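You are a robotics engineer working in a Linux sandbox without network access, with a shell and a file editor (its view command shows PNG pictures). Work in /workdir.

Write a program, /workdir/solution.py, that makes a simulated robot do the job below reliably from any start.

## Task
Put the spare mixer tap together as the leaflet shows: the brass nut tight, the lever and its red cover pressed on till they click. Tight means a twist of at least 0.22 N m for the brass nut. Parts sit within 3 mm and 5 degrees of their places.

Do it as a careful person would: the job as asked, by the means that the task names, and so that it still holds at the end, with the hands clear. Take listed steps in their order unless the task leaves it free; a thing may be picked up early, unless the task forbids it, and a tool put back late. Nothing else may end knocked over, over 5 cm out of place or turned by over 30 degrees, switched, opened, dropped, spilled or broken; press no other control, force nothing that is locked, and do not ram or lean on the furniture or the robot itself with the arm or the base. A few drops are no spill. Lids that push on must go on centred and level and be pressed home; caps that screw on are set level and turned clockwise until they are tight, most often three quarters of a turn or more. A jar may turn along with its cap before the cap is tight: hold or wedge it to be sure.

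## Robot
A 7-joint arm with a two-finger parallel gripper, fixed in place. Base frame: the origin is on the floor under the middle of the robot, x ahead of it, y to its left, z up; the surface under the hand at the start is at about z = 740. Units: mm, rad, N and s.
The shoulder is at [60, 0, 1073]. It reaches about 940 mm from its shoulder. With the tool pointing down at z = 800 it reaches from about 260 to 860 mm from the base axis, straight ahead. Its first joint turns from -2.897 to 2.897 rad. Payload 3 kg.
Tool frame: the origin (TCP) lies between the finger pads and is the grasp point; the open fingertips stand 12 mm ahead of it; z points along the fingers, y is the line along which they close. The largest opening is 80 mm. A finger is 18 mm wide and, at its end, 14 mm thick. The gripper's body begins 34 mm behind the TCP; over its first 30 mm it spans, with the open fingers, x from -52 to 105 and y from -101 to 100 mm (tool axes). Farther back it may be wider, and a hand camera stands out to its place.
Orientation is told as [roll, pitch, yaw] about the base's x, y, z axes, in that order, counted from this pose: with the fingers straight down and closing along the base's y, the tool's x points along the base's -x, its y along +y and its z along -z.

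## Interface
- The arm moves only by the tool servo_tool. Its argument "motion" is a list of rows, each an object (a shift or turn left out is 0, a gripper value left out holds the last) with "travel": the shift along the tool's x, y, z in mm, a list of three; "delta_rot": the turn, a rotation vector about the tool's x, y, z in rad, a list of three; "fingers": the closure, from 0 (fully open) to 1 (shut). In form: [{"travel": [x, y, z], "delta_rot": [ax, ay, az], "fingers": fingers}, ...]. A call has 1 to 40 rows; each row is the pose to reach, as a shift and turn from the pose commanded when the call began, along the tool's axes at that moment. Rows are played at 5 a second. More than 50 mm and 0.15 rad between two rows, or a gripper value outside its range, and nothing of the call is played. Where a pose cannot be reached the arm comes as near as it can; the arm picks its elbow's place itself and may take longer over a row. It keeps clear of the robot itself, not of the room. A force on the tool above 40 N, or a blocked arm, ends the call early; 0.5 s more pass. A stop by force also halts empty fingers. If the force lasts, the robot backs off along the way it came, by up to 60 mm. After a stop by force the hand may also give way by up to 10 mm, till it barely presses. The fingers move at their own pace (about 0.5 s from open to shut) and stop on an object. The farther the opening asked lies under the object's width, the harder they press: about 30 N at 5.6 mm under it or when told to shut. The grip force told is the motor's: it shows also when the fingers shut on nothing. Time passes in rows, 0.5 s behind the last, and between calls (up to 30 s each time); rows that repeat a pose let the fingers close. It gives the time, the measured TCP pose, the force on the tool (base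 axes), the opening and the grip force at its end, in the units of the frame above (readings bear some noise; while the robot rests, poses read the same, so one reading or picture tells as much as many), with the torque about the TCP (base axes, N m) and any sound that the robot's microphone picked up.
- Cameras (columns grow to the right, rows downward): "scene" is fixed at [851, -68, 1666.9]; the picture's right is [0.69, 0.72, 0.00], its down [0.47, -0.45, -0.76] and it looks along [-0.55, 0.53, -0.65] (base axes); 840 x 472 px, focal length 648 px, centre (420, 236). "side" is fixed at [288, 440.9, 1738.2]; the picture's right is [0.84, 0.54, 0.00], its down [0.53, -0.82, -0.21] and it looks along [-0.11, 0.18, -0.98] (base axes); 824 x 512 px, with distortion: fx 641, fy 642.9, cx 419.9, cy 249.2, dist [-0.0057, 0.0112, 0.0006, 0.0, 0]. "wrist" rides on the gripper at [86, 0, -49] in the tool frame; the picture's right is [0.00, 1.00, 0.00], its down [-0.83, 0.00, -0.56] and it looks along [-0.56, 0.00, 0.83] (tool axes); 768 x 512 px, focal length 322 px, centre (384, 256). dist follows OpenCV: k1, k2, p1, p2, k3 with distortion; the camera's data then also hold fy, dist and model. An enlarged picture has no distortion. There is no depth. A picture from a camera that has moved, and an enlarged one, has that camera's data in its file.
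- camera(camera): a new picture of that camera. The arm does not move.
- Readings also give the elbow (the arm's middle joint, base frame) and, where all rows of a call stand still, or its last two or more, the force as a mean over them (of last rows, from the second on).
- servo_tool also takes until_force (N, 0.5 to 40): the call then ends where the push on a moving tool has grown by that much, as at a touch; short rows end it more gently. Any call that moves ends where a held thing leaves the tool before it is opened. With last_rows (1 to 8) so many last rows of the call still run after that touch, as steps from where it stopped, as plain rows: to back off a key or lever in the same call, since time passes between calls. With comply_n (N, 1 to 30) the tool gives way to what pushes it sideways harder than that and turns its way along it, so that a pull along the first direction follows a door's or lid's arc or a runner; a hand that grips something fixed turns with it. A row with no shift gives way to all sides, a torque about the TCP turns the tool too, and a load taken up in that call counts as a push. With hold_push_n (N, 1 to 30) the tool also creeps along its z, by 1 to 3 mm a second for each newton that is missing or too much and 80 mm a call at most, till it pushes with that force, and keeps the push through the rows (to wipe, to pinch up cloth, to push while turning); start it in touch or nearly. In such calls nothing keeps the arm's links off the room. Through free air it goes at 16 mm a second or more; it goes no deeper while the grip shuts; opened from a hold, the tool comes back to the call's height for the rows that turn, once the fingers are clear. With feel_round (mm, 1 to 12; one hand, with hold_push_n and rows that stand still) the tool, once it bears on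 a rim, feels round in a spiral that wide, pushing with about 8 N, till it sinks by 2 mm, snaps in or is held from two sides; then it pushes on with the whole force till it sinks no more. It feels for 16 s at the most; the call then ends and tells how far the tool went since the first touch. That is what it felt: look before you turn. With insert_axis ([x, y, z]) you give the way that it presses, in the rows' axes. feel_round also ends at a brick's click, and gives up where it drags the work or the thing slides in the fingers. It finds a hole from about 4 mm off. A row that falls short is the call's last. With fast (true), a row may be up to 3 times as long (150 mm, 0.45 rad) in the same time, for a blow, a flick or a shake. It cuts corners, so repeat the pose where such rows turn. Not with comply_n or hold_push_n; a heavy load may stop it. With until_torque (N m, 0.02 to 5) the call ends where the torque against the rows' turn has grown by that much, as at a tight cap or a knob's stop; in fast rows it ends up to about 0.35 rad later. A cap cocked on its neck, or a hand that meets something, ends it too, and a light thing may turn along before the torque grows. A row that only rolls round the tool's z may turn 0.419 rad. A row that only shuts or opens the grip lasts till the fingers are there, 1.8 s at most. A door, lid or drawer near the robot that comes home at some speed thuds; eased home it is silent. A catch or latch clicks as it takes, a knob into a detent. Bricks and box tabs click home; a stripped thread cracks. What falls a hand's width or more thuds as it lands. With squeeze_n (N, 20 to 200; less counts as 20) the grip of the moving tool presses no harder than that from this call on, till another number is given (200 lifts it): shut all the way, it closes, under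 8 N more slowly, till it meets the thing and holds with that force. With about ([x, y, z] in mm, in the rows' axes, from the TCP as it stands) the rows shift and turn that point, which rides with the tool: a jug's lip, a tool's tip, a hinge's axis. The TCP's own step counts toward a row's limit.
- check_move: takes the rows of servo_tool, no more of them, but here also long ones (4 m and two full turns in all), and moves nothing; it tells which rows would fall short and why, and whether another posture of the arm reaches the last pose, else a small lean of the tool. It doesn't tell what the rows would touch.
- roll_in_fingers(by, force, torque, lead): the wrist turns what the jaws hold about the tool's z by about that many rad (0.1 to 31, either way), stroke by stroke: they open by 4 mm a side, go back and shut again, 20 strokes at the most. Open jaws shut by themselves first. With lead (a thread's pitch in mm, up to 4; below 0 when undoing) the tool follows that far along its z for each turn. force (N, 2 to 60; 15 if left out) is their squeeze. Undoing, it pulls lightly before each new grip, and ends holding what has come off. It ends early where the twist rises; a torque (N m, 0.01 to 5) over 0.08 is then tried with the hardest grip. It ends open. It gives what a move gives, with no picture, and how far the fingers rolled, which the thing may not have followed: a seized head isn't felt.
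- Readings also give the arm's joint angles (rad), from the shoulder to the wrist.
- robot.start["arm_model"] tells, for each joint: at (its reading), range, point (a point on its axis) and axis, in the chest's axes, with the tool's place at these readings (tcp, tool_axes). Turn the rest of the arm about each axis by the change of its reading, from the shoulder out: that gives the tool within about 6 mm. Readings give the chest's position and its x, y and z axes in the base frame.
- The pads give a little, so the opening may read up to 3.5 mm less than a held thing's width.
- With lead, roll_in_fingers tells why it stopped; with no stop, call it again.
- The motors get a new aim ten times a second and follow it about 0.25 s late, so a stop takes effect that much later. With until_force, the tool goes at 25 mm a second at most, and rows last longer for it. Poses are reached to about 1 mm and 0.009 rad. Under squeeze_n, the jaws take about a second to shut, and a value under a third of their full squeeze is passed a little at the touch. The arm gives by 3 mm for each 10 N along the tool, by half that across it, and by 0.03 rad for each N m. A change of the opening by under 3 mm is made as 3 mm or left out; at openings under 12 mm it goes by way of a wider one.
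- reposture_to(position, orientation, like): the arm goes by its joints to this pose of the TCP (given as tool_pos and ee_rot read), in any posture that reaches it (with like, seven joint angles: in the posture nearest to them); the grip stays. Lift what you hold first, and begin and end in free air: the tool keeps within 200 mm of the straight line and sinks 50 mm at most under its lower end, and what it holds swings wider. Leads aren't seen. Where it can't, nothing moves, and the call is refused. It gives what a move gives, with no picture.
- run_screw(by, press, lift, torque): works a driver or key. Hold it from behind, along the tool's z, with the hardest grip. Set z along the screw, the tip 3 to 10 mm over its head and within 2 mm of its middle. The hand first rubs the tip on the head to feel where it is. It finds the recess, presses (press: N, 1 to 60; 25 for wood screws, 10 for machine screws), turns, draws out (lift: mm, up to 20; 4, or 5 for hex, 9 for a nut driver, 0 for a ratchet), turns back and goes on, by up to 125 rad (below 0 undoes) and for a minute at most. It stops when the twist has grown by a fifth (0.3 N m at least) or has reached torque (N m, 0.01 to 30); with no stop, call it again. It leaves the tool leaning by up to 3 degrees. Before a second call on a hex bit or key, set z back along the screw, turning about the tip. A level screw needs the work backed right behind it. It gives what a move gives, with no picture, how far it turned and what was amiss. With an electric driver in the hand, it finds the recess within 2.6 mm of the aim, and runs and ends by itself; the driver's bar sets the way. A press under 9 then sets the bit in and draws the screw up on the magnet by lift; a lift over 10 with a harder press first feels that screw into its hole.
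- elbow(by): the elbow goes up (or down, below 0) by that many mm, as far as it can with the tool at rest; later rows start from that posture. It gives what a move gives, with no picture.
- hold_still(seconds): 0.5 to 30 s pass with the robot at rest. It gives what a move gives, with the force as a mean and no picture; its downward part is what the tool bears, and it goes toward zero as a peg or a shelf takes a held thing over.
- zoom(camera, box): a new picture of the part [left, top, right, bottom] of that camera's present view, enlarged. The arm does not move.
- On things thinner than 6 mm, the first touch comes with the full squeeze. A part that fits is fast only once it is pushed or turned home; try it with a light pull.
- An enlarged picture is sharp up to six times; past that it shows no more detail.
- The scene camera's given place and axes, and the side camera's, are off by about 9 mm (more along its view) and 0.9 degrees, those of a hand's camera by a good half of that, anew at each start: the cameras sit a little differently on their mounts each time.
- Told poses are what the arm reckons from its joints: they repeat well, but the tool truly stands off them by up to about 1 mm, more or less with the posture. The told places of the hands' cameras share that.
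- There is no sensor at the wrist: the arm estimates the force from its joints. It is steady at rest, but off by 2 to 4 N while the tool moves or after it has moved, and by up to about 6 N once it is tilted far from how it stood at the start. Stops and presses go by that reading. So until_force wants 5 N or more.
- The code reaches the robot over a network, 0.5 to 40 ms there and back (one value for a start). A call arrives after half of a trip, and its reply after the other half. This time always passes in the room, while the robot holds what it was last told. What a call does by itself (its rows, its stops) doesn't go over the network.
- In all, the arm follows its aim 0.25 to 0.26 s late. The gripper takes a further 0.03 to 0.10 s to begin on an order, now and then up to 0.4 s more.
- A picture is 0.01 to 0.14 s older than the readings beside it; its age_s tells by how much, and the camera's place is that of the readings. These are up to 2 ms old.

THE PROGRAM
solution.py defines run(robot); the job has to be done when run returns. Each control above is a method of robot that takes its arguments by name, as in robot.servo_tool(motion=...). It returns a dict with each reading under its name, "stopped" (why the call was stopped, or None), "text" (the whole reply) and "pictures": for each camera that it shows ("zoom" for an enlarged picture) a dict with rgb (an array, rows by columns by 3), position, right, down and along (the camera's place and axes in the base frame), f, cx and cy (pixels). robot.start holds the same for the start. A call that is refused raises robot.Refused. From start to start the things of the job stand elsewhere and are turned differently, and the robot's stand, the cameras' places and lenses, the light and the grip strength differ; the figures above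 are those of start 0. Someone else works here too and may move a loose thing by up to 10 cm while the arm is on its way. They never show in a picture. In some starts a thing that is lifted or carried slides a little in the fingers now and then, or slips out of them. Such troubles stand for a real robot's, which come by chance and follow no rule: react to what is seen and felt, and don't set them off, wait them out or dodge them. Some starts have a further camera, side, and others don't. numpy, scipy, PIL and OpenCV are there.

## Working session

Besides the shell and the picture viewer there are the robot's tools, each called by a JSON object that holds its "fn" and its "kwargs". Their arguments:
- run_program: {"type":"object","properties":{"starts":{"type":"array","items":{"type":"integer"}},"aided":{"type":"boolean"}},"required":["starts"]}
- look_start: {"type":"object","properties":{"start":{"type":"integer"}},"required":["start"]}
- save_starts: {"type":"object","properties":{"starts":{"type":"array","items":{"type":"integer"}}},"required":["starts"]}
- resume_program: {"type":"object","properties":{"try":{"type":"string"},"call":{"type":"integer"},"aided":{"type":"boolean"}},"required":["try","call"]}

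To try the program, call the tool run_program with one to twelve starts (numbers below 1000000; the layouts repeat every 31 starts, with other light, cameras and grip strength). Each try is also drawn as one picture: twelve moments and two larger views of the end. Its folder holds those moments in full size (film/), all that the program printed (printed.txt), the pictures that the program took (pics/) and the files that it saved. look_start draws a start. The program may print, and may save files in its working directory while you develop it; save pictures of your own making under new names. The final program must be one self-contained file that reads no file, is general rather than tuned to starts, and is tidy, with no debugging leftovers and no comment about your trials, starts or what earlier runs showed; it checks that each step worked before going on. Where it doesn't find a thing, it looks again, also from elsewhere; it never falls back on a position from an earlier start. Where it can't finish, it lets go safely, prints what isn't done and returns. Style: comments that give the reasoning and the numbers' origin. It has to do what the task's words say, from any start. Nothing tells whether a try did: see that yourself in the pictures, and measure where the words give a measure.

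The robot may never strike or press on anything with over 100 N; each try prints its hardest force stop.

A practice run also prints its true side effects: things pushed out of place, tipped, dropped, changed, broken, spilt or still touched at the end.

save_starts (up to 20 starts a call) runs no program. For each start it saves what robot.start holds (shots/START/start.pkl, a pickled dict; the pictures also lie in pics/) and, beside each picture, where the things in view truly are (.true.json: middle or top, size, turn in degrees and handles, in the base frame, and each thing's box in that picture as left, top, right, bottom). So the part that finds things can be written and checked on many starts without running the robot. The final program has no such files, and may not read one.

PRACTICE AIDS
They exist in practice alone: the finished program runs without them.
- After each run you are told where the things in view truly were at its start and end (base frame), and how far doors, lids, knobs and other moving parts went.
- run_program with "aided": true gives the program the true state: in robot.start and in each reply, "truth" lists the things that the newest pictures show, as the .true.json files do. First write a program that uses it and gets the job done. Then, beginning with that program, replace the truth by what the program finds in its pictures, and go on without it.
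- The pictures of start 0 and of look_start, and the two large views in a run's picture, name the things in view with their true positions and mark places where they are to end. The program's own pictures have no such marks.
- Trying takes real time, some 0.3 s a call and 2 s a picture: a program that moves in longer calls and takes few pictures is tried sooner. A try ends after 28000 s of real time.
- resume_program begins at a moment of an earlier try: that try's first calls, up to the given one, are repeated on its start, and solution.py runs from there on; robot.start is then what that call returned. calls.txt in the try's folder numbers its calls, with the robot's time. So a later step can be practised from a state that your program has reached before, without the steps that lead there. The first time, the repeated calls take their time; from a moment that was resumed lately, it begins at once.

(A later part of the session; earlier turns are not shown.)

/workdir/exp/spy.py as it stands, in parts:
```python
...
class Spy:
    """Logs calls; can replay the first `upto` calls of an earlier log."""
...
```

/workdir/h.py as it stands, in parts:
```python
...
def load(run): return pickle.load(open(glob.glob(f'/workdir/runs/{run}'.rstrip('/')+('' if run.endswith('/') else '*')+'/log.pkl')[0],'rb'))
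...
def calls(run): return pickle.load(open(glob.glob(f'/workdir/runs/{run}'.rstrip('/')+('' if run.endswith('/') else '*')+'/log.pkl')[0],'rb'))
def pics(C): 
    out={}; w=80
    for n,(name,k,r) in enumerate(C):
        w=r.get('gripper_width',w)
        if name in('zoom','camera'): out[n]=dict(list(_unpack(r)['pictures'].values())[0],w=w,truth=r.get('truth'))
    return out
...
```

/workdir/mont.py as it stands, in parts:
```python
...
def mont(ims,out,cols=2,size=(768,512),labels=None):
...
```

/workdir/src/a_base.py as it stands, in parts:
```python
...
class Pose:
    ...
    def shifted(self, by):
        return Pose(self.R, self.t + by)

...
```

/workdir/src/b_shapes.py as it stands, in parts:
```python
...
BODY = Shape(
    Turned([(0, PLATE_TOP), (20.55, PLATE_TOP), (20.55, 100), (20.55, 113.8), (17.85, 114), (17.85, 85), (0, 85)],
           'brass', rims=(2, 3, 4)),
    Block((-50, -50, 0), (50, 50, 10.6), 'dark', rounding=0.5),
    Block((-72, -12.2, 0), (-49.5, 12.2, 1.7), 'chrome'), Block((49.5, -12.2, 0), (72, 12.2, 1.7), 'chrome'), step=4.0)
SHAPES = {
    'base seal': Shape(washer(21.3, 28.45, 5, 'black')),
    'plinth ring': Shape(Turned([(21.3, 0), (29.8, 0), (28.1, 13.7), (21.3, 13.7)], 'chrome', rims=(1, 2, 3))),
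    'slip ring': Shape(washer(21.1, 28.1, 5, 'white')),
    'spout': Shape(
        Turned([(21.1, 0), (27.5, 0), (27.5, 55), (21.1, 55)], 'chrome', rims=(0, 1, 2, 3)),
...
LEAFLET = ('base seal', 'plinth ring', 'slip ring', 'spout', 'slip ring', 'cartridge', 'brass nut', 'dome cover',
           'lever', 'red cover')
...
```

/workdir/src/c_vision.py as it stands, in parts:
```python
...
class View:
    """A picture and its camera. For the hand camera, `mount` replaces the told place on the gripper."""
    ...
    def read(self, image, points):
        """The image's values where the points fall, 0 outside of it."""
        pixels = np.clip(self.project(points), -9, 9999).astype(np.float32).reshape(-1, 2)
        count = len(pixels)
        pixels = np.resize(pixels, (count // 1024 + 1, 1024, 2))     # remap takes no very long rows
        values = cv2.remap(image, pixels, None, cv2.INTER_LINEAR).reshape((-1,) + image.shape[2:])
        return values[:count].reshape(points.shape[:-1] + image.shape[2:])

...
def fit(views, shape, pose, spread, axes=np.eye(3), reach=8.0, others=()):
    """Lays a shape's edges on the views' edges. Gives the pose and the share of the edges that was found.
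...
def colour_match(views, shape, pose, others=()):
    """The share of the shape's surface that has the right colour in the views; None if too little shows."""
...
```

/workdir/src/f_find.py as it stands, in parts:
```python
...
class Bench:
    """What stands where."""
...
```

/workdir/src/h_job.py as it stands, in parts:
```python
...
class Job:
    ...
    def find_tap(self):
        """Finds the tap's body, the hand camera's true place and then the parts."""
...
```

```bash
cd /workdir && ls runs runs/010_start8 && grep -nE '=====|AGAIN|HELD|POST|DOWN|SEAT|TROUBLE|TAP|Stopped|real' runs/010_start8/printed.txt | cut -c1-200
```

```text
runs:
002_start0
003_start0
004_start9
005_start9
006_start0
006_start1
006_start3
006_start4
007_start3
008_start3
009_start10
009_start11
009_start12
009_start13
009_start14
009_start15
009_start2
009_start5
009_start6
009_start7
009_start8
009_start9
010_start3
010_start8

runs/010_start8:
calls.txt
film
film.png
log.pkl
pics
printed.txt
solution.py
31:TAP [178.89 669.28 740.2 ] 0.0035196610325173086 0.7805945170560402 [-2.61 -0.43 -9.64]
42:===== 0 base seal mount [-23.9   0.   14. ] 25
46:AGAIN base seal [ 55.67 565.67 759.9 ] [ 0.03  0.03 -0.1 ] [0. 0. 0.] 0.82 1.0
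65:HELD base seal [-1.07  0.03  0.24] [ 0.48  0.09 -0.  ] 0.89
66:POST [ 0.02 -0.06  0.03] 0.77
81:DOWN base seal 113.61067192631378 [ 2.2 -0.3  2.4]
86:SEAT base seal [-0.35  0.23 -0.23] [ 0.05  0.05 -0.  ] 0.78 0.9870027899742126
87:===== 1 plinth ring mount [ 0.   0.  14.5] 74.5
91:AGAIN plinth ring [187.41 518.23 739.98] [-0.06  0.53 -0.02] [0. 0. 0.] 0.88 0.9482381939888
104:HELD plinth ring [-0.08 -0.02 -0.26] [-0.34 -0.16 -0.  ] 0.81
105:POST [ 0.18 -0.1   0.04] 0.8
114:DOWN plinth ring 72.52904245833702 [2.3 0.8 0.4]
119:SEAT plinth ring [0.18 0.35 0.23] [ 0.59 -0.07  0.  ] 0.92 0.6263223886489868
120:===== 2 slip ring mount [0.  0.  9.5] 72.2
124:AGAIN slip ring [ 45.12 654.64 760.81] [ 0.47 -0.49  0.81] [ 0. -0. -0.] 0.93 0.6269378066062927
137:HELD slip ring [ 0.26 -0.12 -0.76] [ 0.11 -0.27  0.  ] 0.81
138:POST [ 0.14 -0.22  0.11] 0.82
153:DOWN slip ring 77.44521477775208 [ 0.  -2.2  2.5]
158:SEAT slip ring [ 0.25 -0.3   1.26] [-0.49 -0.02 -0.  ] 0.8 0.05822258070111275
159:===== 3 spout mount [ 0.  0. 48.] 71
163:AGAIN spout [-99.41 609.49 753.05] [-1.05  5.23 -3.73] [ 0.03 -0.08 -0.  ] 0.61 0.9700179696083069
164:TROUBLE the spout lies 7 mm from where it was
167:===== 3 spout mount [ 0.  0. 48.] 71
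171:AGAIN spout [-99.32 609.96 752.26] [ 0.08  0.47 -0.79] [ 0. -0.  0.] 0.71 0.965796709060669
190:HELD spout [ 0.03 -0.08 -0.66] [0.04 0.03 0.3 ] 0.8
191:POST [-0.09 -0.06  0.06] 0.58
210:DOWN spout 37.30911949002052 [0.5 0.8 0.5]
215:SEAT spout [ 0.02 -0.51  1.07] [ 0.09 -0.93  0.17] 0.53 0.7714440226554871
216:===== 4 slip ring mount [0.  0.  9.5] 72.2
221:AGAIN slip ring [ 34.32 744.15 760.74] [0.64 0.02 0.74] [-0. -0. -0.] 0.91 0.6090461015701294
237:HELD slip ring [ 0.21  0.07 -0.85] [ 0.54 -0.39  0.02] 0.79
238:POST [ 0.26 -0.22  0.01] 0.83
249:DOWN slip ring 92.87861427115149 [-0.3 -0.2  2.7]
254:SEAT slip ring [-0.42 -0.28  2.1 ] [-0.31 -1.48  0.  ] 0.83 0.30119332671165466
255:===== 5 cartridge mount [ 0.  0. 48.] 39.1
260:AGAIN cartridge [388.63 629.29 740.46] [ 0.65 -0.96  0.46] [-0.  0. -0.] 0.78 0.7250068187713623
275:HELD cartridge [-0.07  0.11 -0.02] [ 0.05  1.06 -0.02] 0.81
276:POST [ 0.24 -0.12 -0.07] 0.81
291:DOWN cartridge 84.85661055106857 [0.9 0.2 5.4]
296:SEAT cartridge [-0.1   0.03  0.4 ] [-0.23 -0.12  0.  ] 0.7 0.4554259479045868
297:===== 6 brass nut mount [ 0.  0. 16.] 65.7
301:AGAIN brass nut [300.57 734.81 739.97] [ 0.54 -0.61 -0.03] [-0.  0.  0.] 0.89 0.9788230061531067
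314:HELD brass nut [ 0.33  0.03 -0.42] [0.01 0.6  0.01] 0.84
315:POST [ 0.39 -0.38 -0.05] 0.3
330:DOWN brass nut 111.73379705903176 [0.9 0.2 1.3]
337:SEAT brass nut [ 0.21 -0.49  0.05] [ 0.62 -0.22  0.  ] 0.92 0.9420959949493408
338:===== 7 dome cover mount [ 0.  0. 26.] 73.4
343:AGAIN dome cover [385.31 531.61 740.03] [ 0.23 -0.19  0.03] [-0.  0. -0.] 0.79 0.9528620839118958
362:HELD dome cover [ 0.11  0.02 -0.31] [-0.05 -0.06  0.01] 0.75
363:POST [0. 0. 0.] 0.0
378:DOWN dome cover 96.77677368112711 [ 1.7 -0.7  6.5]
383:SEAT dome cover [ 0.51 -0.09  1.37] [-0.32 -1.45 -0.  ] 0.84 0.9646815657615662
384:===== 8 lever mount [ 0.  0. 18.] 59
388:AGAIN lever [267.45 572.55 740.15] [ 0.02 -0.07  0.15] [0. 0. 0.] 0.8 0.8121063113212585
401:HELD lever [-0.21  0.13 -0.21] [-0.   -0.15  0.63] 0.74
402:POST [0.37 0.27 0.03] 0.31
417:DOWN lever 137.23640853198913 [1.1 0.4 1.6]
428:SEAT lever [0.1  0.15 0.35] [-0.12  0.17  0.01] 0.66 0.8566223978996277
429:===== 9 red cover [353.16 568.91 740.18] [ 0.19  0.71 14.24] 33.8
433:AGAIN red cover [291.34 796.52 740.3 ] [1.02 0.28 0.3 ] [-0.  0. -0.] 0.86 0.9433146715164185
438:TROUBLE the fingers met something on their way to the red cover
461:===== 9 red cover [353.16 568.91 740.18] [ 0.19  0.71 14.24] 33.8
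465:AGAIN red cover [291.34 796.46 740.3 ] [ 2.11 -0.44  0.3 ] [-0.  0. -0.] 0.86 0.9578614830970764
470:TROUBLE the fingers met something on their way to the red cover
492:===== 9 red cover [353.16 568.91 740.18] [ 0.19  0.71 14.24] 33.8
496:AGAIN red cover [291.2  796.69 740.33] [1.02 0.31 0.33] [-0.  0. -0.] 0.86 0.9402384161949158
501:TROUBLE the fingers met something on their way to the red cover
524:===== 9 red cover [353.16 568.91 740.18] [ 0.19  0.71 14.24] 33.8
528:AGAIN red cover [291.31 796.43 740.34] [1.02 0.32 0.34] [-0.  0. -0.] 0.86 0.9391212463378906
533:TROUBLE the fingers met something on their way to the red cover
555:===== 9 red cover [353.16 568.91 740.18] [ 0.19  0.71 14.24] 33.8
559:AGAIN red cover [291.19 796.43 740.24] [ 0.82 -0.05  0.24] [-0.  0. -0.] 0.86 0.9384626150131226
564:TROUBLE the fingers met something on their way to the red cover
586:===== 9 red cover [353.16 568.91 740.18] [ 0.19  0.71 14.24] 33.8
590:AGAIN red cover [291.19 796.91 740.38] [0.89 0.58 0.38] [-0.  0. -0.] 0.86 0.9356786012649536
595:TROUBLE the fingers met something on their way to the red cover
618:===== 9 red cover [353.16 568.91 740.18] [ 0.19  0.71 14.24] 33.8
622:AGAIN red cover [291.14 796.24 740.19] [0.78 0.07 0.19] [-0.  0. -0.] 0.86 0.9397721886634827
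627:TROUBLE the fingers met something on their way to the red cover
649:===== 9 red cover [353.16 568.91 740.18] [ 0.19  0.71 14.24] 33.8
653:AGAIN red cover [291.1  796.25 740.18] [ 0.73 -0.27  0.18] [-0.  0. -0.] 0.86 0.932374119758606
658:TROUBLE the fingers met something on their way to the red cover
680:===== 9 red cover [353.16 568.91 740.18] [ 0.19  0.71 14.24] 33.8
684:AGAIN red cover [291.1  796.32 740.28] [0.75 0.15 0.28] [-0.  0. -0.] 0.86 0.9396020770072937
689:TROUBLE the fingers met something on their way to the red cover
712:===== 9 red cover [353.16 568.91 740.18] [ 0.19  0.71 14.24] 33.8
716:AGAIN red cover [291.26 796.22 740.2 ] [ 0.81 -0.    0.2 ] [-0.  0. -0.] 0.86 0.9390230178833008
721:TROUBLE the fingers met something on their way to the red cover
743:===== 9 red cover [353.16 568.91 740.18] [ 0.19  0.71 14.24] 33.8
747:AGAIN red cover [291.2  796.32 740.26] [0.88 0.07 0.26] [-0.  0. -0.] 0.87 0.9479617476463318
752:TROUBLE the fingers met something on their way to the red cover
775:===== 9 red cover [353.16 568.91 740.18] [ 0.19  0.71 14.24] 33.8
779:AGAIN red cover [291.16 796.29 740.27] [0.85 0.01 0.27] [-0.  0. -0.] 0.86 0.9370272755622864
784:TROUBLE the fingers met something on their way to the red cover
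787:Stopped: the fingers met something on their way to the red cover. Not done: red cover.
788:real 1467.9027602672577
```

```bash
cd /workdir && sed -n 429,462p runs/010_start8/printed.txt | cut -c1-330; python - <<'E'
import pickle
C=pickle.load(open('runs/010_start8/log.pkl','rb'))
s=C[0][2]
print(s['arm_model'])
for n,(name,k,r) in enumerate(C):
    if 'blocked' in str(r.get('stopped')):
        print(n,r['text']); break
E
```

```text
===== 9 red cover [353.16 568.91 740.18] [ 0.19  0.71 14.24] 33.8
  [213] t474.7 22  [287.1 780.9 812.5] [0.002 -0.26 1.305] F[1.4 -1.0 1.5] T[-0.13 0.29 -0.09] w34.0/0.0 
      miss [-0.02 -0.07  0.12] [-1.24  2.33 -7.  ]
  [214] pic
AGAIN red cover [291.34 796.52 740.3 ] [1.02 0.28 0.3 ] [-0.  0. -0.] 0.86 0.9433146715164185
  [215] t475.9 3  [289.5 784.9 798.4] [-0.005 -0.266 1.314] F[0.7 0.5 1.8] T[-0.27 0.09 -0.19] w34.0/0.0 
      miss [ 0.36 -0.07  0.49] [ 2.83 -5.74  0.18]
  [216] t478.0 12 until_force=6.0 [291.4 797.3 785.0] [0.0 -0.279 1.319] F[1.9 -0.4 1.5] T[-0.05 0.13 -0.02] w34.0/0.0 the forearm leant on something up to 45 N | hardest press of base trunk or arm so far: 44 N | stopped in row 8: the arm was blocked (forearm on something outside); the commanded pose is now the measured one
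      miss [-0.51  1.83 27.65] [16.64 -4.34  6.48]
TROUBLE the fingers met something on their way to the red cover
  [217] t481.3 10 until_force=15 [291.4 796.2 843.2] [-0.002 -0.278 1.321] F[0.2 0.4 0.5] T[-0.2 0.13 -0.1] w34.0/0.0 the forearm leant on something up to 8 N | hardest press of base trunk or arm so far: 44 N
      miss [ 0.  -1.1 -1.8] [-1.45 -1.61  1.45]
  [218] t486.0 21  [435.3 476.3 1080.7] [0.001 0.002 0.9] F[1.2 -0.1 1.1] T[-0.11 0.19 -0.12] w79.9/0.0 hardest press of base trunk or arm so far: 44 N
      miss [0.39 0.74 0.49] [-0.95  2.02 -4.99]
  [219] pic
  [220] t488.2 8  [280.5 376.1 1079.9] [-0.002 0.0 1.049] F[1.0 0.2 0.2] T[-0.09 0.12 -0.05] w79.9/0.0 hardest press of base trunk or arm so far: 44 N
      miss [ 1.05  0.01 -0.31] [-1.   -1.73  4.01]
  [221] pic
  [222] t490.9 11  [173.2 635.2 1080.6] [0.004 0.002 1.396] F[1.0 1.0 0.0] T[-0.06 0.14 -0.18] w79.9/0.0 hardest press of base trunk or arm so far: 44 N
      miss [-0.44  0.22  0.39] [-1.27  4.29  1.01]
  [223] pic
  [224] t493.1 8  [136.6 428.2 1079.1] [-0.005 -0.002 1.395] F[0.9 0.9 1.6] T[-0.15 0.14 -0.12] w79.9/0.0 hardest press of base trunk or arm so far: 44 N
      miss [-0.33  0.   -1.08] [ 1.09 -5.27  0.01]
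  [225] pic
  [226] t495.3 8  [-15.5 429.2 1081.0] [-0.002 -0.002 1.744] F[1.4 0.1 0.6] T[-0.03 0.28 -0.17] w79.9/0.1 hardest press of base trunk or arm so far: 44 N
      miss [-0.6   0.81  0.82] [ 2.32 -1.62 -0.99]
  [227] t496.4 elbow by=400 [-15.4 429.2 1080.9] [-0.002 -0.002 1.744] F[1.1 1.0 0.8] T[-0.11 0.09 -0.18] w79.9/0.0 out of reach approached as far as the arm can: row 1 | hardest press of base trunk or arm so far: 44 N
  [228] pic
  [229] t498.6 8  [-126.7 575.5 1080.9] [0.0 -0.004 1.88] F[1.1 -1.2 0.7] T[0.24 0.16 -0.12] w79.9/0.2 hardest press of base trunk or arm so far: 44 N
      miss [-0.06  0.06  0.64] [ 3.81  1.23 -4.99]
  [230] pic
FOUND red cover False (np.float64(1.05), array([289.23, 796.9 , 738.84]), 0.0)
===== 9 red cover [353.16 568.91 740.18] [ 0.19  0.71 14.24] 33.8
  [231] t512.8 25  [284.7 783.0 811.5] [-0.002 -0.262 1.32] F[1.9 -0.8 1.3] T[0.02 0.19 0.01] w33.3/0.0 hardest press of base trunk or arm so far: 44 N
{'at': [1.34809, -0.39951, 0.48415, 2.39756, 0.20263, 1.10951, 1.7078], 'range': [[-2.86234, 2.86234], [-1.72788, 1.72788], [-2.86234, 2.86234], [0.10472, 3.03687], [-2.86234, 2.86234], [-0.57596, 3.12414], [-3.64774, 2.07694]], 'point': [[60.0, 0.0, 0.0], [60.0, 0.0, 0.0], [32.9, -119.9, 291.1], [10.3, -45.8, 319.5], [-58.2, 328.2, 221.2], [-58.2, 328.2, 221.2], [-70.1, 415.5, 114.2]], 'axis': [[0.0, 0.0, 1.0], [-0.9753, 0.2209, 0.0], [-0.0859, -0.3794, 0.9212], [-0.9579, -0.2228, -0.1811], [-0.1223, 0.8873, -0.4446], [-0.9906, -0.137, -0.0008], [0.0007, 0.0006, -1.0]], 'slides': [False, False, False, False, False, False, False], 'tcp': [-70.1, 415.5, 14.2], 'tool_axes': [[-1.0, -0.0003, -0.0007], [-0.0003, 1.0, 0.0006], [0.0007, 0.0006, -1.0]]}
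216 clock: 478.0
tool_pos: [291.4, 797.3, 785.0]
ee_rot: [0.0, -0.279, 1.319]
wrist_force: [1.9, -0.4, 1.5]
wrist_torque: [-0.05, 0.13, -0.02]
gripper_width: 34.0
gripper_force: 0.0
joint angles: [1.159, 1.223, 0.225, 0.955, -0.279, 0.707, 0.077]
elbow: [173.1, 305.1, 1105.1]
joints allow a turn about the tool's z of: [2.269, -3.84]
the forearm leant on something, up to 45 N
chest position: [-0.1, -0.0, 1073.1]
chest axes: [[1.0, 0.0, 0.0], [0.0, 1.0, 0.0001], [0.0, -0.0001, 1.0]]
hardest press of base, trunk or arm so far: 44 N
stops so far: 1
stopped in row 8: the arm was blocked (forearm on something outside); the commanded pose is now the measured one
```

View /workdir/runs/010_start8/film.png

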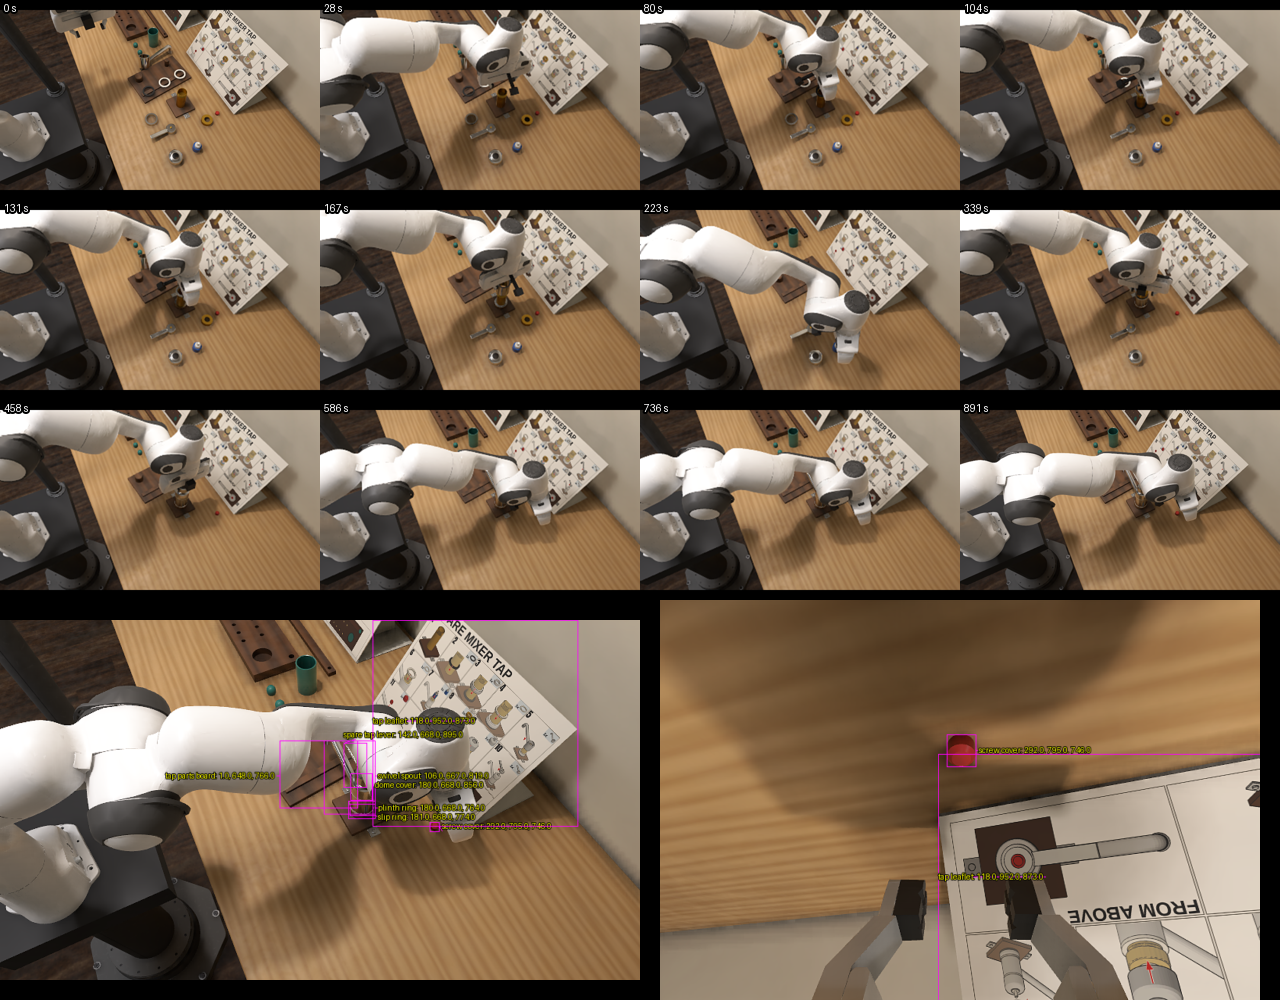

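```bash
cd /workdir && awk '/===== 6/,0' runs/010_start3/printed.txt | grep -v '^ *$' | grep -v miss | cut -c1-330 | grep -vE '^\s+\[[0-9]+\] pic' | awk 'NR>8' | head -70; tail -5 runs/010_start3/calls.txt | cut -c1-200
```

```text
  [181] t342.3 2  [591.7 -271.6 756.3] [-0.002 0.0 -0.782] F[0.2 0.7 0.3] T[-0.04 -0.02 -0.04] w65.1/0.0 
  [182] t343.6 3 squeeze_n=60 [591.7 -271.6 756.2] [-0.002 0.0 -0.782] F[0.3 1.1 0.3] T[-0.07 0.0 -0.03] w49.1/24.2 
  [183] t345.4 6  [591.3 -271.5 771.9] [0.0 0.0 -0.782] F[0.4 -0.4 -1.1] T[0.09 0.05 -0.08] w49.1/24.7 
  [184] t349.1 16  [617.9 -130.2 924.2] [0.007 -0.003 -0.23] F[-0.1 0.6 0.0] T[0.14 -0.04 -0.08] w49.1/23.9 
HELD brass nut [-0.1  -0.11  0.37] [-0.08  0.05 -0.01] 0.86
POST [0. 0. 0.] 0.3
  [186] t350.4 2  [617.8 -130.2 914.4] [-0.007 0.0 -0.232] F[1.4 1.0 -0.8] T[-0.07 0.08 -0.03] w49.1/23.9 
  [187] t352.8 9 until_force=6.0 [617.8 -129.8 885.0] [0.001 -0.002 -0.23] F[0.5 0.2 1.6] T[0.2 -0.03 0.04] w49.1/24.3 
  [188] t353.7 2  [617.8 -129.7 883.6] [0.001 -0.002 -0.23] F[1.0 0.4 0.6] T[0.12 0.04 -0.01] w49.1/24.1 
  [189] t356.2 10 until_force=6.0 [617.5 -130.6 873.9] [0.001 -0.002 -0.23] F[0.9 0.8 0.1] T[-0.15 0.04 0.05] w49.1/24.3 
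  [190] t357.6 6 until_force=6.0 [618.2 -130.0 868.1] [0.0 -0.002 -0.232] F[0.4 0.4 1.6] T[-0.06 0.0 -0.12] w48.9/24.1 stopped in row 4: FORCE
DOWN brass nut 111.3738020123618 [0.4 0.4 1.6]
  [191] t420.9 roll_in_fingers by=24,force=20,torque=0.3,lead=1.5 [618.1 -129.7 863.4] [0.002 0.005 -2.511] F[1.2 -0.5 0.4] T[0.01 0.0 0.05] w73.7/0.1 fingers rolled: 17.977 | strokes: 7
  [192] t443.9 roll_in_fingers by=24,force=20,torque=0.3,lead=1.5 [617.7 -129.6 863.4] [0.0 -0.002 -0.676] F[0.2 -0.2 -1.0] T[-0.01 0.02 -0.04] w73.9/0.1 fingers rolled: 1.117 | strokes: 3 | stopped: the twist at the wrist rose to the torque asked for
  [193] t445.2 3  [617.7 -129.6 863.5] [0.0 -0.002 -0.676] F[0.1 -0.3 -0.8] T[0.01 0.0 -0.04] w65.9/0.2 
  [194] t447.4 8  [617.3 -129.5 923.1] [0.0 -0.002 -0.676] F[1.5 1.4 -1.3] T[-0.03 0.19 -0.01] w65.9/0.1 
SEAT brass nut [ 0.25 -0.15 -0.82] [0.27 0.18 0.  ] 0.87 0.9271275401115417
===== 7 dome cover mount [ 0.  0. 26.] 73.4
  [196] t450.8 13  [509.1 -82.5 826.5] [0.0 -0.002 -0.131] F[0.5 0.6 -0.6] T[-0.16 -0.03 0.05] w73.1/0.1 
AGAIN dome cover [509.12 -82.75 739.62] [ 0.03  0.13 -0.38] [-0.  0. -0.] 0.75 0.9219873547554016
  [198] t452.1 3  [508.2 -83.0 810.9] [0.0 -0.002 -0.131] F[-0.4 -0.1 0.3] T[-0.01 -0.06 0.15] w73.1/0.1 
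  [199] t455.1 12 until_force=6.0 [508.5 -82.2 770.0] [0.0 0.0 -0.14] F[0.9 -0.3 -0.3] T[-0.03 0.04 0.11] w73.1/0.1 
  [200] t456.0 2  [508.3 -83.1 766.3] [0.0 0.0 -0.129] F[0.6 -1.0 0.6] T[0.09 0.09 0.02] w73.1/0.1 
  [201] t457.3 3 squeeze_n=60 [508.2 -83.1 766.0] [0.0 0.0 -0.129] F[0.8 -1.0 0.6] T[0.09 0.12 0.03] w56.9/24.3 
  [202] t459.1 6  [508.0 -83.3 782.1] [0.0 0.0 -0.129] F[0.1 -0.1 -1.2] T[-0.04 0.05 0.08] w56.9/24.3 
  [203] t462.6 15  [619.1 -130.4 933.1] [-0.002 0.004 -0.228] F[0.3 1.3 0.9] T[-0.24 0.05 0.06] w56.9/23.7 
HELD dome cover [-0.33  0.25 -0.2 ] [ 0.14 -0.04 -0.01] 0.77
POST [0. 0. 0.] 0.0
  [205] t463.8 2  [617.2 -129.5 924.4] [0.003 -0.009 -0.229] F[1.2 0.2 1.1] T[0.08 0.16 -0.01] w56.9/23.7 
  [206] t464.7 2  [617.4 -129.5 923.9] [0.0 0.007 -0.227] F[1.2 1.0 0.1] T[-0.19 0.11 -0.03] w56.9/23.9 
  [207] t467.1 9 until_force=6.0 [617.3 -129.8 894.2] [0.009 0.006 -0.229] F[-0.3 0.2 0.1] T[-0.07 0.04 0.06] w56.9/23.7 
  [208] t468.0 2  [618.2 -130.2 893.1] [-0.004 0.0 -0.227] F[-0.2 0.3 0.3] T[-0.03 0.04 -0.04] w56.9/24.2 
  [209] t468.9 2  [617.4 -129.4 893.2] [0.005 -0.004 -0.228] F[0.0 0.0 -0.5] T[0.06 0.13 0.08] w56.9/23.7 
  [210] t469.9 2  [617.5 -129.5 893.1] [0.009 0.005 -0.228] F[0.2 -0.3 -0.5] T[0.14 0.11 0.07] w56.9/24.0 
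  [211] t472.4 10 until_force=6.0 [617.4 -130.3 883.5] [0.002 0.003 -0.229] F[-0.5 0.1 -1.1] T[0.07 -0.02 -0.08] w56.9/24.1 
  [212] t474.5 9 until_force=6.0 [618.0 -130.4 864.8] [0.0 0.002 -0.229] F[1.1 0.3 1.1] T[-0.05 0.13 0.11] w56.7/23.7 stopped in row 8: FORCE
DOWN dome cover 98.58723938043568 [1.1 0.3 1.1]
  [213] t476.1 3  [617.1 -130.2 864.8] [0.0 0.002 -0.229] F[1.2 0.0 -0.2] T[-0.04 0.06 0.09] w73.7/0.2 
  [214] t478.2 8  [616.5 -130.6 924.9] [0.0 0.002 -0.229] F[0.0 -0.6 -2.9] T[0.15 -0.07 -0.03] w73.7/0.0 
SEAT dome cover [-0.11 -0.18  1.18] [-1.53  0.36 -0.  ] 0.83 0.9653237462043762
===== 8 lever mount [ 0.  0. 18.] 59
  [216] t483.2 21  [432.7 -379.2 817.6] [-0.005 0.0 1.363] F[0.6 1.0 -0.3] T[-0.15 0.0 -0.02] w58.8/0.2 
AGAIN lever [ 435.08 -379.85  740.04] [1.11 0.14 0.04] [0. 0. 0.] 0.82 0.7937570810317993
  [218] t484.6 3  [434.1 -379.8 803.1] [0.002 -0.004 1.372] F[1.0 0.4 1.3] T[-0.03 -0.01 0.12] w58.8/0.2 
  [219] t487.5 12 until_force=6.0 [434.9 -379.9 761.4] [0.005 0.005 1.372] F[0.6 -1.0 0.0] T[0.0 0.2 -0.06] w58.8/0.1 
  [220] t488.4 2  [434.0 -380.2 758.3] [-0.007 0.0 1.372] F[0.2 -0.2 -0.7] T[0.07 -0.03 -0.08] w58.8/0.1 
  [221] t489.8 3 squeeze_n=60 [434.0 -380.1 758.3] [-0.007 0.0 1.372] F[-0.1 0.1 -1.0] T[0.02 -0.08 -0.07] w42.0/24.5 
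  [222] t491.5 6  [434.2 -380.3 773.9] [-0.007 0.0 1.372] F[1.7 0.1 -2.2] T[-0.07 0.3 -0.01] w42.0/23.6 
  [223] t496.5 22  [618.2 -130.1 925.4] [0.002 -0.005 1.571] F[0.6 -1.0 -2.4] T[0.04 0.02 0.05] w42.0/24.4 
HELD lever [-0.11 -0.34  0.13] [-0.22  0.19  0.85] 0.81
POST [0. 0. 0.] 0.0
  [225] t497.6 2  [617.3 -130.5 916.8] [-0.005 -0.002 1.579] F[0.8 0.5 -1.1] T[-0.15 0.08 0.12] w42.0/24.0 
  [226] t498.6 2  [618.6 -129.8 914.1] [-0.005 -0.002 1.579] F[0.1 0.0 0.0] T[-0.06 0.02 -0.05] w42.0/23.6 
  [227] t499.5 2  [618.0 -131.0 914.9] [0.002 -0.005 1.588] F[0.0 0.1 -0.6] T[0.02 -0.01 -0.17] w42.0/23.6 
  [228] t500.4 2  [617.1 -130.7 915.0] [-0.004 -0.002 1.583] F[0.1 -0.9 -1.0] T[0.11 0.08 -0.08] w42.0/24.0 
  [229] t501.4 2  [618.7 -130.2 914.6] [-0.004 -0.002 1.583] F[0.1 -0.7 -1.1] T[0.03 0.0 -0.11] w42.0/24.1 
  [230] t503.9 10 until_force=6.0 [617.6 -130.4 904.3] [-0.004 -0.002 1.583] F[0.2 0.2 -1.2] T[-0.07 -0.11 0.03] w42.0/24.3 
  [231] t505.7 7 until_force=6.0 [617.9 -130.4 896.0] [-0.007 -0.009 1.583] F[-0.6 0.7 0.6] T[-0.12 -0.01 0.09] w42.0/24.1 stopped in row 6: FORCE
DOWN lever 137.3547859855306 [-0.6  0.7  0.6]
  [232] t508.3 16 until_force=15 [618.0 -130.3 895.9] [-0.006 -0.007 1.583] F[-1.3 0.2 0.6] T[-0.22 -0.1 -0.01] w42.0/23.8 stopped in row 10: FORCE
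  [233] t511.5 16 until_force=21 [617.5 -130.1 894.9] [-0.009 -0.007 1.585] F[-0.5 1.9 -1.7] T[-0.01 0.06 0.01] w42.0/23.7 heard: snap | stopped in row 13: FORCE
  [234] t512.8 3  [617.1 -131.2 895.1] [0.0 -0.01 1.585] F[-0.3 1.1 -0.5] T[-0.12 0.1 0.01] w59.0/0.1 
  [235] t515.0 8  [617.7 -131.1 955.1] [0.0 -0.01 1.585] F[1.6 0.7 -1.6] T[-0.19 0.14 0.08] w59.0/0.0 
SEAT lever [-0.24  0.23  0.56] [-0.04 -0.14  1.01] 0.73 0.8449049592018127
===== 9 red cover mount [ 0.  0. 14.] 33.8
  [237] t521.0 26  [495.3 -199.9 814.0] [0.002 -0.005 -0.409] F[0.3 -1.4 1.1] T[-0.02 -0.11 -0.03] w34.0/0.1 
AGAIN red cover [ 495.82 -202.51  740.21] [-0.77 -2.79  0.21] [ 0. -0. -0.] 0.84 0.973954975605011
  [239] t522.3 3  [495.6 -202.7 799.5] [-0.003 0.002 -0.415] F[1.3 -0.4 -0.3] T[0.06 0.12 -0.03] w34.0/0.1 
  [240] t525.3 12 until_force=6.0 [494.6 -202.7 757.3] [-0.003 0.002 -0.415] F[1.1 0.2 -0.7] T[-0.07 0.15 0.05] w34.0/0.0 
  [241] t526.2 2  [494.9 -202.4 754.0] [0.005 0.001 -0.407] F[0.2 0.6 -0.9] T[0.05 0.03 0.13] w34.0/0.0 
250 540.8 s servo_tool
251 544.2 s servo_tool
252 545.5 s servo_tool
253 547.7 s servo_tool
254 547.7 s zoom
```

```bash
cd /workdir && cp -r src bak/src_b && python - <<'E'
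import pickle
C=pickle.load(open('runs/010_start3/log.pkl','rb'))
for n in (191,192,233):
    r=C[n][2]; print({k:v for k,v in r.items() if k not in('pictures','text','truth')})
E
grep -hE 'SEAT|DOWN' runs/010_start3/printed.txt; cat t33.py; cat t28.py
```

```text
{'stopped': None, 'clock': 420.9, 'tool_pos': [618.1, -129.7, 863.4], 'ee_rot': [0.002, 0.005, -2.511], 'wrist_force': [1.2, -0.5, 0.4], 'mean force': [1.14, -0.46, 0.52], 'wrist_torque': [0.01, 0.0, 0.05], 'gripper_width': 73.7, 'gripper_force': 0.1, 'joint angles': [0.255, 0.433, -0.48, 2.131, 0.335, 0.644, 2.054], 'elbow': [261.7, 13.0, 1328.8], 'chest position': [0.0, 0.1, 1072.9], 'chest axes': [[1.0, 0.0, 0.0], [0.0, 1.0, 0.0], [0.0, 0.0, 1.0]], 'fingers rolled': 17.977, 'strokes': 7}
{'stopped': 'the twist at the wrist rose to the torque asked for', 'clock': 443.9, 'tool_pos': [617.7, -129.6, 863.4], 'ee_rot': [0.0, -0.002, -0.676], 'wrist_force': [0.2, -0.2, -1.0], 'mean force': [0.42, -0.38, -0.91], 'wrist_torque': [-0.01, 0.02, -0.04], 'gripper_width': 73.9, 'gripper_force': 0.1, 'joint angles': [-0.059, 0.387, -0.168, 2.14, 0.108, 0.62, 0.374], 'elbow': [253.9, -25.0, 1334.9], 'chest position': [0.0, 0.1, 1072.9], 'chest axes': [[1.0, 0.0, 0.0], [0.0, 1.0, 0.0], [0.0, 0.0, 1.0]], 'fingers rolled': 1.117, 'strokes': 3}
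{'stopped': "stopped in row 13: the force on the tool changed by as much as was asked; the commanded pose now lies on the row's line, as far along as the tool got", 'clock': 511.5, 'tool_pos': [617.5, -130.1, 894.9], 'ee_rot': [-0.009, -0.007, 1.585], 'wrist_force': [-0.5, 1.9, -1.7], 'wrist_torque': [-0.01, 0.06, 0.01], 'gripper_width': 42.0, 'gripper_force': 23.7, 'joint angles': [-0.3, 0.319, 0.07, 2.142, -0.023, 0.675, -1.801], 'elbow': [231.0, -47.0, 1347.0], "joints allow a turn about the tool's z of": [4.538, -2.443], 'chest position': [0.0, 0.1, 1072.9], 'chest axes': [[1.0, 0.0, 0.0], [0.0, 1.0, 0.0], [0.0, 0.0, 1.0]], 'heard': 'snap', 'stopped in row 13': "the force on the tool changed by as much as was asked; the commanded pose now lies on the row's line, as far along as the tool got"}
DOWN base seal 113.28207284413656 [ 0.2  0.9 -0.4]
SEAT base seal [-0.   -0.09  5.29] [0.34 0.   0.  ] 0.56 0.8531754612922668
DOWN plinth ring 72.24732732321615 [ 0.5  0.7 -1.1]
SEAT plinth ring [ 0.57  0.38 -0.2 ] [-0.26 -0.43 -0.  ] 0.92 0.6241850256919861
DOWN slip ring 77.05666343710072 [0.6 0.  2.3]
SEAT slip ring [-0.27 -0.23  0.51] [-0.11  0.07 -0.  ] 0.81 0.04673021286725998
DOWN spout 37.12634106702774 [ 1.2  1.5 -0.5]
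SEAT spout [-0.21  0.09  1.1 ] [-1.75  0.08 -0.01] 0.66 0.8138663172721863
DOWN slip ring 92.36096942291567 [1.  0.3 2.8]
SEAT slip ring [ 0.11 -0.25  2.21] [-1.62  0.47 -0.  ] 0.83 0.006379878148436546
DOWN cartridge 84.59670245597079 [0.7 0.8 2.9]
SEAT cartridge [-0.32  0.16  0.14] [-0.16  0.04  0.  ] 0.71 0.3702027201652527
DOWN brass nut 111.3738020123618 [0.4 0.4 1.6]
SEAT brass nut [ 0.25 -0.15 -0.82] [0.27 0.18 0.  ] 0.87 0.9271275401115417
DOWN dome cover 98.58723938043568 [1.1 0.3 1.1]
SEAT dome cover [-0.11 -0.18  1.18] [-1.53  0.36 -0.  ] 0.83 0.9653237462043762
DOWN lever 137.3547859855306 [-0.6  0.7  0.6]
SEAT lever [-0.24  0.23  0.56] [-0.04 -0.14  1.01] 0.73 0.8449049592018127
DOWN red cover 162.67812506208907 [0.9 1.  2. ]
SEAT red cover [-0.44  0.13  0.14] [0.07 0.24 0.  ] 0.83 0.9980151653289795
exec(open('h.py').read())
def loadbench(s):
    o=pickle.load(open(f'/tmp/bench{s}.pkl','rb')); F=[(globals()[n],Pose(R,t)) for n,R,t in o['fixed']]
    B=Bench(F[0][1]); B.fixed=[F[0]]+[(sh,Pose(p.R,(*p.t[:2],TABLE))) for sh,p in F[1:]]; B.leaflets=o['leaflets']; B.clutter=o['clutter']
    for p,q in zip(B.parts,o['parts']): p.pose=Pose(*q); B.rest(p)
    return B
def show(B,p,g,pose=None):
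    t=(pose or p.pose)@g.tool; return 'at%s sw%.1f lean%.2f op%.0f'%(B.tap.inv()(t.t).round(),swing_of(t),angle_between(t.axis,-Z),g.opening-g.width)
if __name__=='__main__':
  for s in map(int,sys.argv[1:]):
    B=loadbench(s); print('==',s)
    for p in B.parts:
        t0=time.time(); rel=B.relief([p]); g=next(mounting_grasps(p,rel,B.tap),None)
        if g: 
            if g.opening-g.width<10 or not p.round: print('  ',p.name,'direct',show(B,p,g),'%.1fs'%(time.time()-t0))
            continue
        for k in range(3):
            m=plan_move(p,rel,rel,B.tap)
            if not m: print('  ',p.name,'NO PLAN',B.tap.inv()(p.pose.t).round(),np.linalg.norm(p.pose.t[:2]).round(),'%.1fs'%(time.time()-t0)); break
            print('  ',p.name,'move',show(B,p,m[0]),'part',m[0].tool.t.round(),m[0].tool.R[:,1],'->',show(B,p,*m),'tilt %.2f'%m[1].tilt,'%.1fs'%(time.time()-t0))
            p.pose=m[1] if m[1].tilt>.8 else p.settled(m[1])
            if next(mounting_grasps(p,rel,B.tap),None): break
exec(open('h.py').read())
import io,contextlib
D=dataset(); out={}
for s,d in D.items():
    if len(sys.argv)>1 and str(s) not in sys.argv[1:]: continue
    t0=time.time(); B=Bench(d['tap']); f=io.StringIO()
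    with contextlib.redirect_stdout(f): B.survey(d['views'])
    Q=[l.split('(')[1].split(',')[0] if '(' in l else 'NONE' for l in f.getvalue().replace('np.float64(','').replace('),',',').strip().split('\n')]
    o=[]
    for p in B.parts:
        T=[t for t in d['truth'] if TN.get(t['name'],t['name'])==p.name]
        if p.pose is None: o.append(p.name[:4]+' MISSING'); continue
        e=min(np.linalg.norm(p.pose(p.shape.middle)-t['centre']) for t in T)
        o.append('%s %.1f'%(p.name[:4],e)+(' tilt%.0f/%d'%(np.degrees(p.pose.tilt),T[0]['tilt']) if abs(np.degrees(p.pose.tilt)-T[0]['tilt'])>1.5 else '')+(' dy%.0f'%np.degrees(wrap(p.pose.yaw-np.radians(T[0]['yaw']))) if not p.round else ''))
    for sh,p in B.fixed[1:]:
        nm={id(BOARD):'board',id(POT):'pot',id(KNOB):'knob'}[id(sh)]; T=[t for t in d['truth'] if nm in t['name']]
        o.append('%s %.0f'%(nm,min([np.linalg.norm(p.t[:2]-t['centre'][:2]) for t in T]+[999])))
    print(s,'; '.join(o),'| minQ',min(Q),'%.0fs'%(time.time()-t0),flush=True)
    out[s]=dict(fixed=[({id(BODY):'BODY',id(BOARD):'BOARD',id(POT):'POT',id(KNOB):'KNOB'}[id(sh)],p.R,p.t) for sh,p in B.fixed],parts=[p.pose and (p.pose.R,p.pose.t) for p in B.parts],leaflets=B.leaflets,clutter=B.clutter)
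    d.clear(); pickle.dump(out[s],open(f'/tmp/bench{s}.pkl','wb'))
```

```bash
cd /workdir && export OMP_NUM_THREADS=1 && cat mont.py && grep -B1 -E '^SEAT' runs/010_start3/printed.txt | grep pic | tr -d '\n'; grep -B1 -E '^SEAT' runs/010_start8/printed.txt | grep pic | tr -d '\n'
```

```text
import sys,pickle
from PIL import Image, ImageDraw
def mont(ims,out,cols=2,size=(768,512),labels=None):
    W,H=size; rows=(len(ims)+cols-1)//cols
    m=Image.new('RGB',(cols*W,rows*H))
    for i,im in enumerate(ims):
        if not isinstance(im,Image.Image): im=Image.open(im).convert('RGB') if isinstance(im,str) else Image.fromarray(im)
        im=im.resize((W,H),Image.LANCZOS)
        if labels: ImageDraw.Draw(im).text((4,4),str(labels[i]),fill=(255,255,0))
        m.paste(im,((i%cols)*W,(i//cols)*H))
    m.save(out)
  [39] pic  [60] pic  [80] pic  [135] pic  [155] pic  [173] pic  [195] pic  [215] pic  [236] pic  [254] pic  [43] pic  [59] pic  [78] pic  [105] pic  [125] pic  [146] pic  [167] pic  [190] pic  [212] pic
```

```bash
cd /workdir && export OMP_NUM_THREADS=1 && python - <<'E'
exec(open('h.py').read())
P=pics(calls('010_start3')); Q=pics(calls('010_start8'))
mont([P[39]['rgb'],Q[43]['rgb'],P[80]['rgb'],P[155]['rgb'],P[173]['rgb'],P[135]['rgb']],'/tmp/m.png',3,(512,341))
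E
```

```text
(no output)
```

View /tmp/m.png

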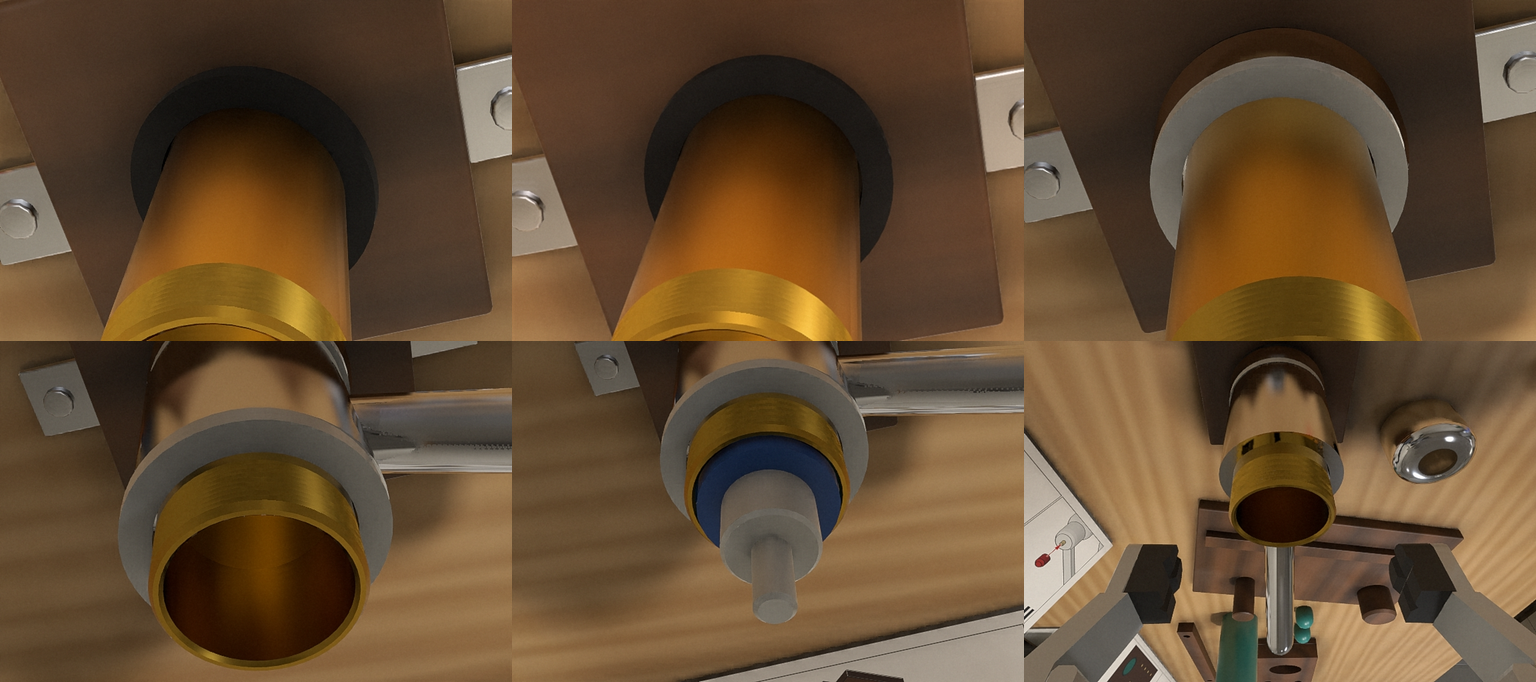

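```bash
cd /workdir && export OMP_NUM_THREADS=1 && cat > t37.py <<'E'
exec(open('h.py').read())
import io,contextlib
def rebuild(run):
    sp=Spy(None,run,10**6); sp.quiet=True; J=Job(sp)
    Bench.survey=lambda s,v:None
    with contextlib.redirect_stdout(io.StringIO()): J.find_tap()
    return J
S2=(12,17,31.6,37,92.6,85,106.7,97.2,136.4,161.4)
for run,idx in (('010_start3',[39,60,80,135,155,173,195,215,236,254]),('010_start8',[43,59,78,105,125,146,167,190,212])):
    J=rebuild(run); P=pics(calls(run)); tap=J.bench.tap
    for k,name in enumerate(LEAFLET[:len(idx)]):
        sh=SHAPES[name]; seat=tap.shifted(Z*S2[k]); others=[(BODY,tap)]+[(SHAPES[n],tap.shifted(Z*s)) for n,s in zip(LEAFLET[:k],S2)]
        o=[]
        for j in (k,k-1):
            if j<0: continue
            v=View(P[idx[j]],J.arm.bench,J.arm.mount,P[idx[j]]['w'])
            p,e=fit([v],sh,seat,[.5,.5,1.0,.015,.015,.05*(name in('spout','lever'))],seat.R,4,others)
            o.append('e%.2f c%s dz%.1f'%(e,np.round(colour_match([v],sh,p,others) or -1,2),p.t[2]-seat.t[2]))
        print(run,name,o)
E
python t37.py
```

```text
010_start3 base seal ['e0.49 c0.84 dz1.2']
010_start3 plinth ring ['e0.92 c0.62 dz-0.2', 'e0.38 c0.0 dz-0.9']
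010_start3 slip ring ['e0.81 c0.05 dz-0.1', 'e0.55 c0.37 dz0.0']
010_start3 spout ['e0.66 c0.81 dz0.1', 'e0.18 c-1 dz-0.6']
010_start3 slip ring ['e0.83 c0.01 dz0.6', 'e0.47 c0.0 dz2.0']
010_start3 cartridge ['e0.71 c0.37 dz0.1', 'e0.44 c-1 dz-0.3']
010_start3 brass nut ['e0.87 c0.93 dz-0.5', 'e0.28 c0.34 dz-0.3']
010_start3 dome cover ['e0.83 c0.97 dz0.0', 'e0.44 c0.11 dz0.6']
010_start3 lever ['e0.73 c0.84 dz0.2', 'e0.11 c0.46 dz0.2']
010_start3 red cover ['e0.83 c1.0 dz0.0', 'e0.17 c-1 dz2.0']
010_start8 base seal ['e0.78 c0.99 dz-0.2']
010_start8 plinth ring ['e0.92 c0.63 dz0.2', 'e0.29 c0.03 dz-0.0']
010_start8 slip ring ['e0.80 c0.06 dz0.6', 'e0.56 c0.4 dz0.1']
010_start8 spout ['e0.52 c0.76 dz0.2', 'e0.22 c-1 dz-0.4']
010_start8 slip ring ['e0.83 c0.3 dz0.5', 'e0.49 c0.0 dz2.1']
010_start8 cartridge ['e0.69 c0.46 dz0.4', 'e0.40 c-1 dz-0.3']
010_start8 brass nut ['e0.93 c0.94 dz0.3', 'e0.27 c0.35 dz-0.5']
010_start8 dome cover ['e0.83 c0.96 dz0.2', 'e0.45 c0.12 dz1.2']
010_start8 lever ['e0.67 c0.86 dz-0.0', 'e0.13 c0.49 dz-0.5']
```

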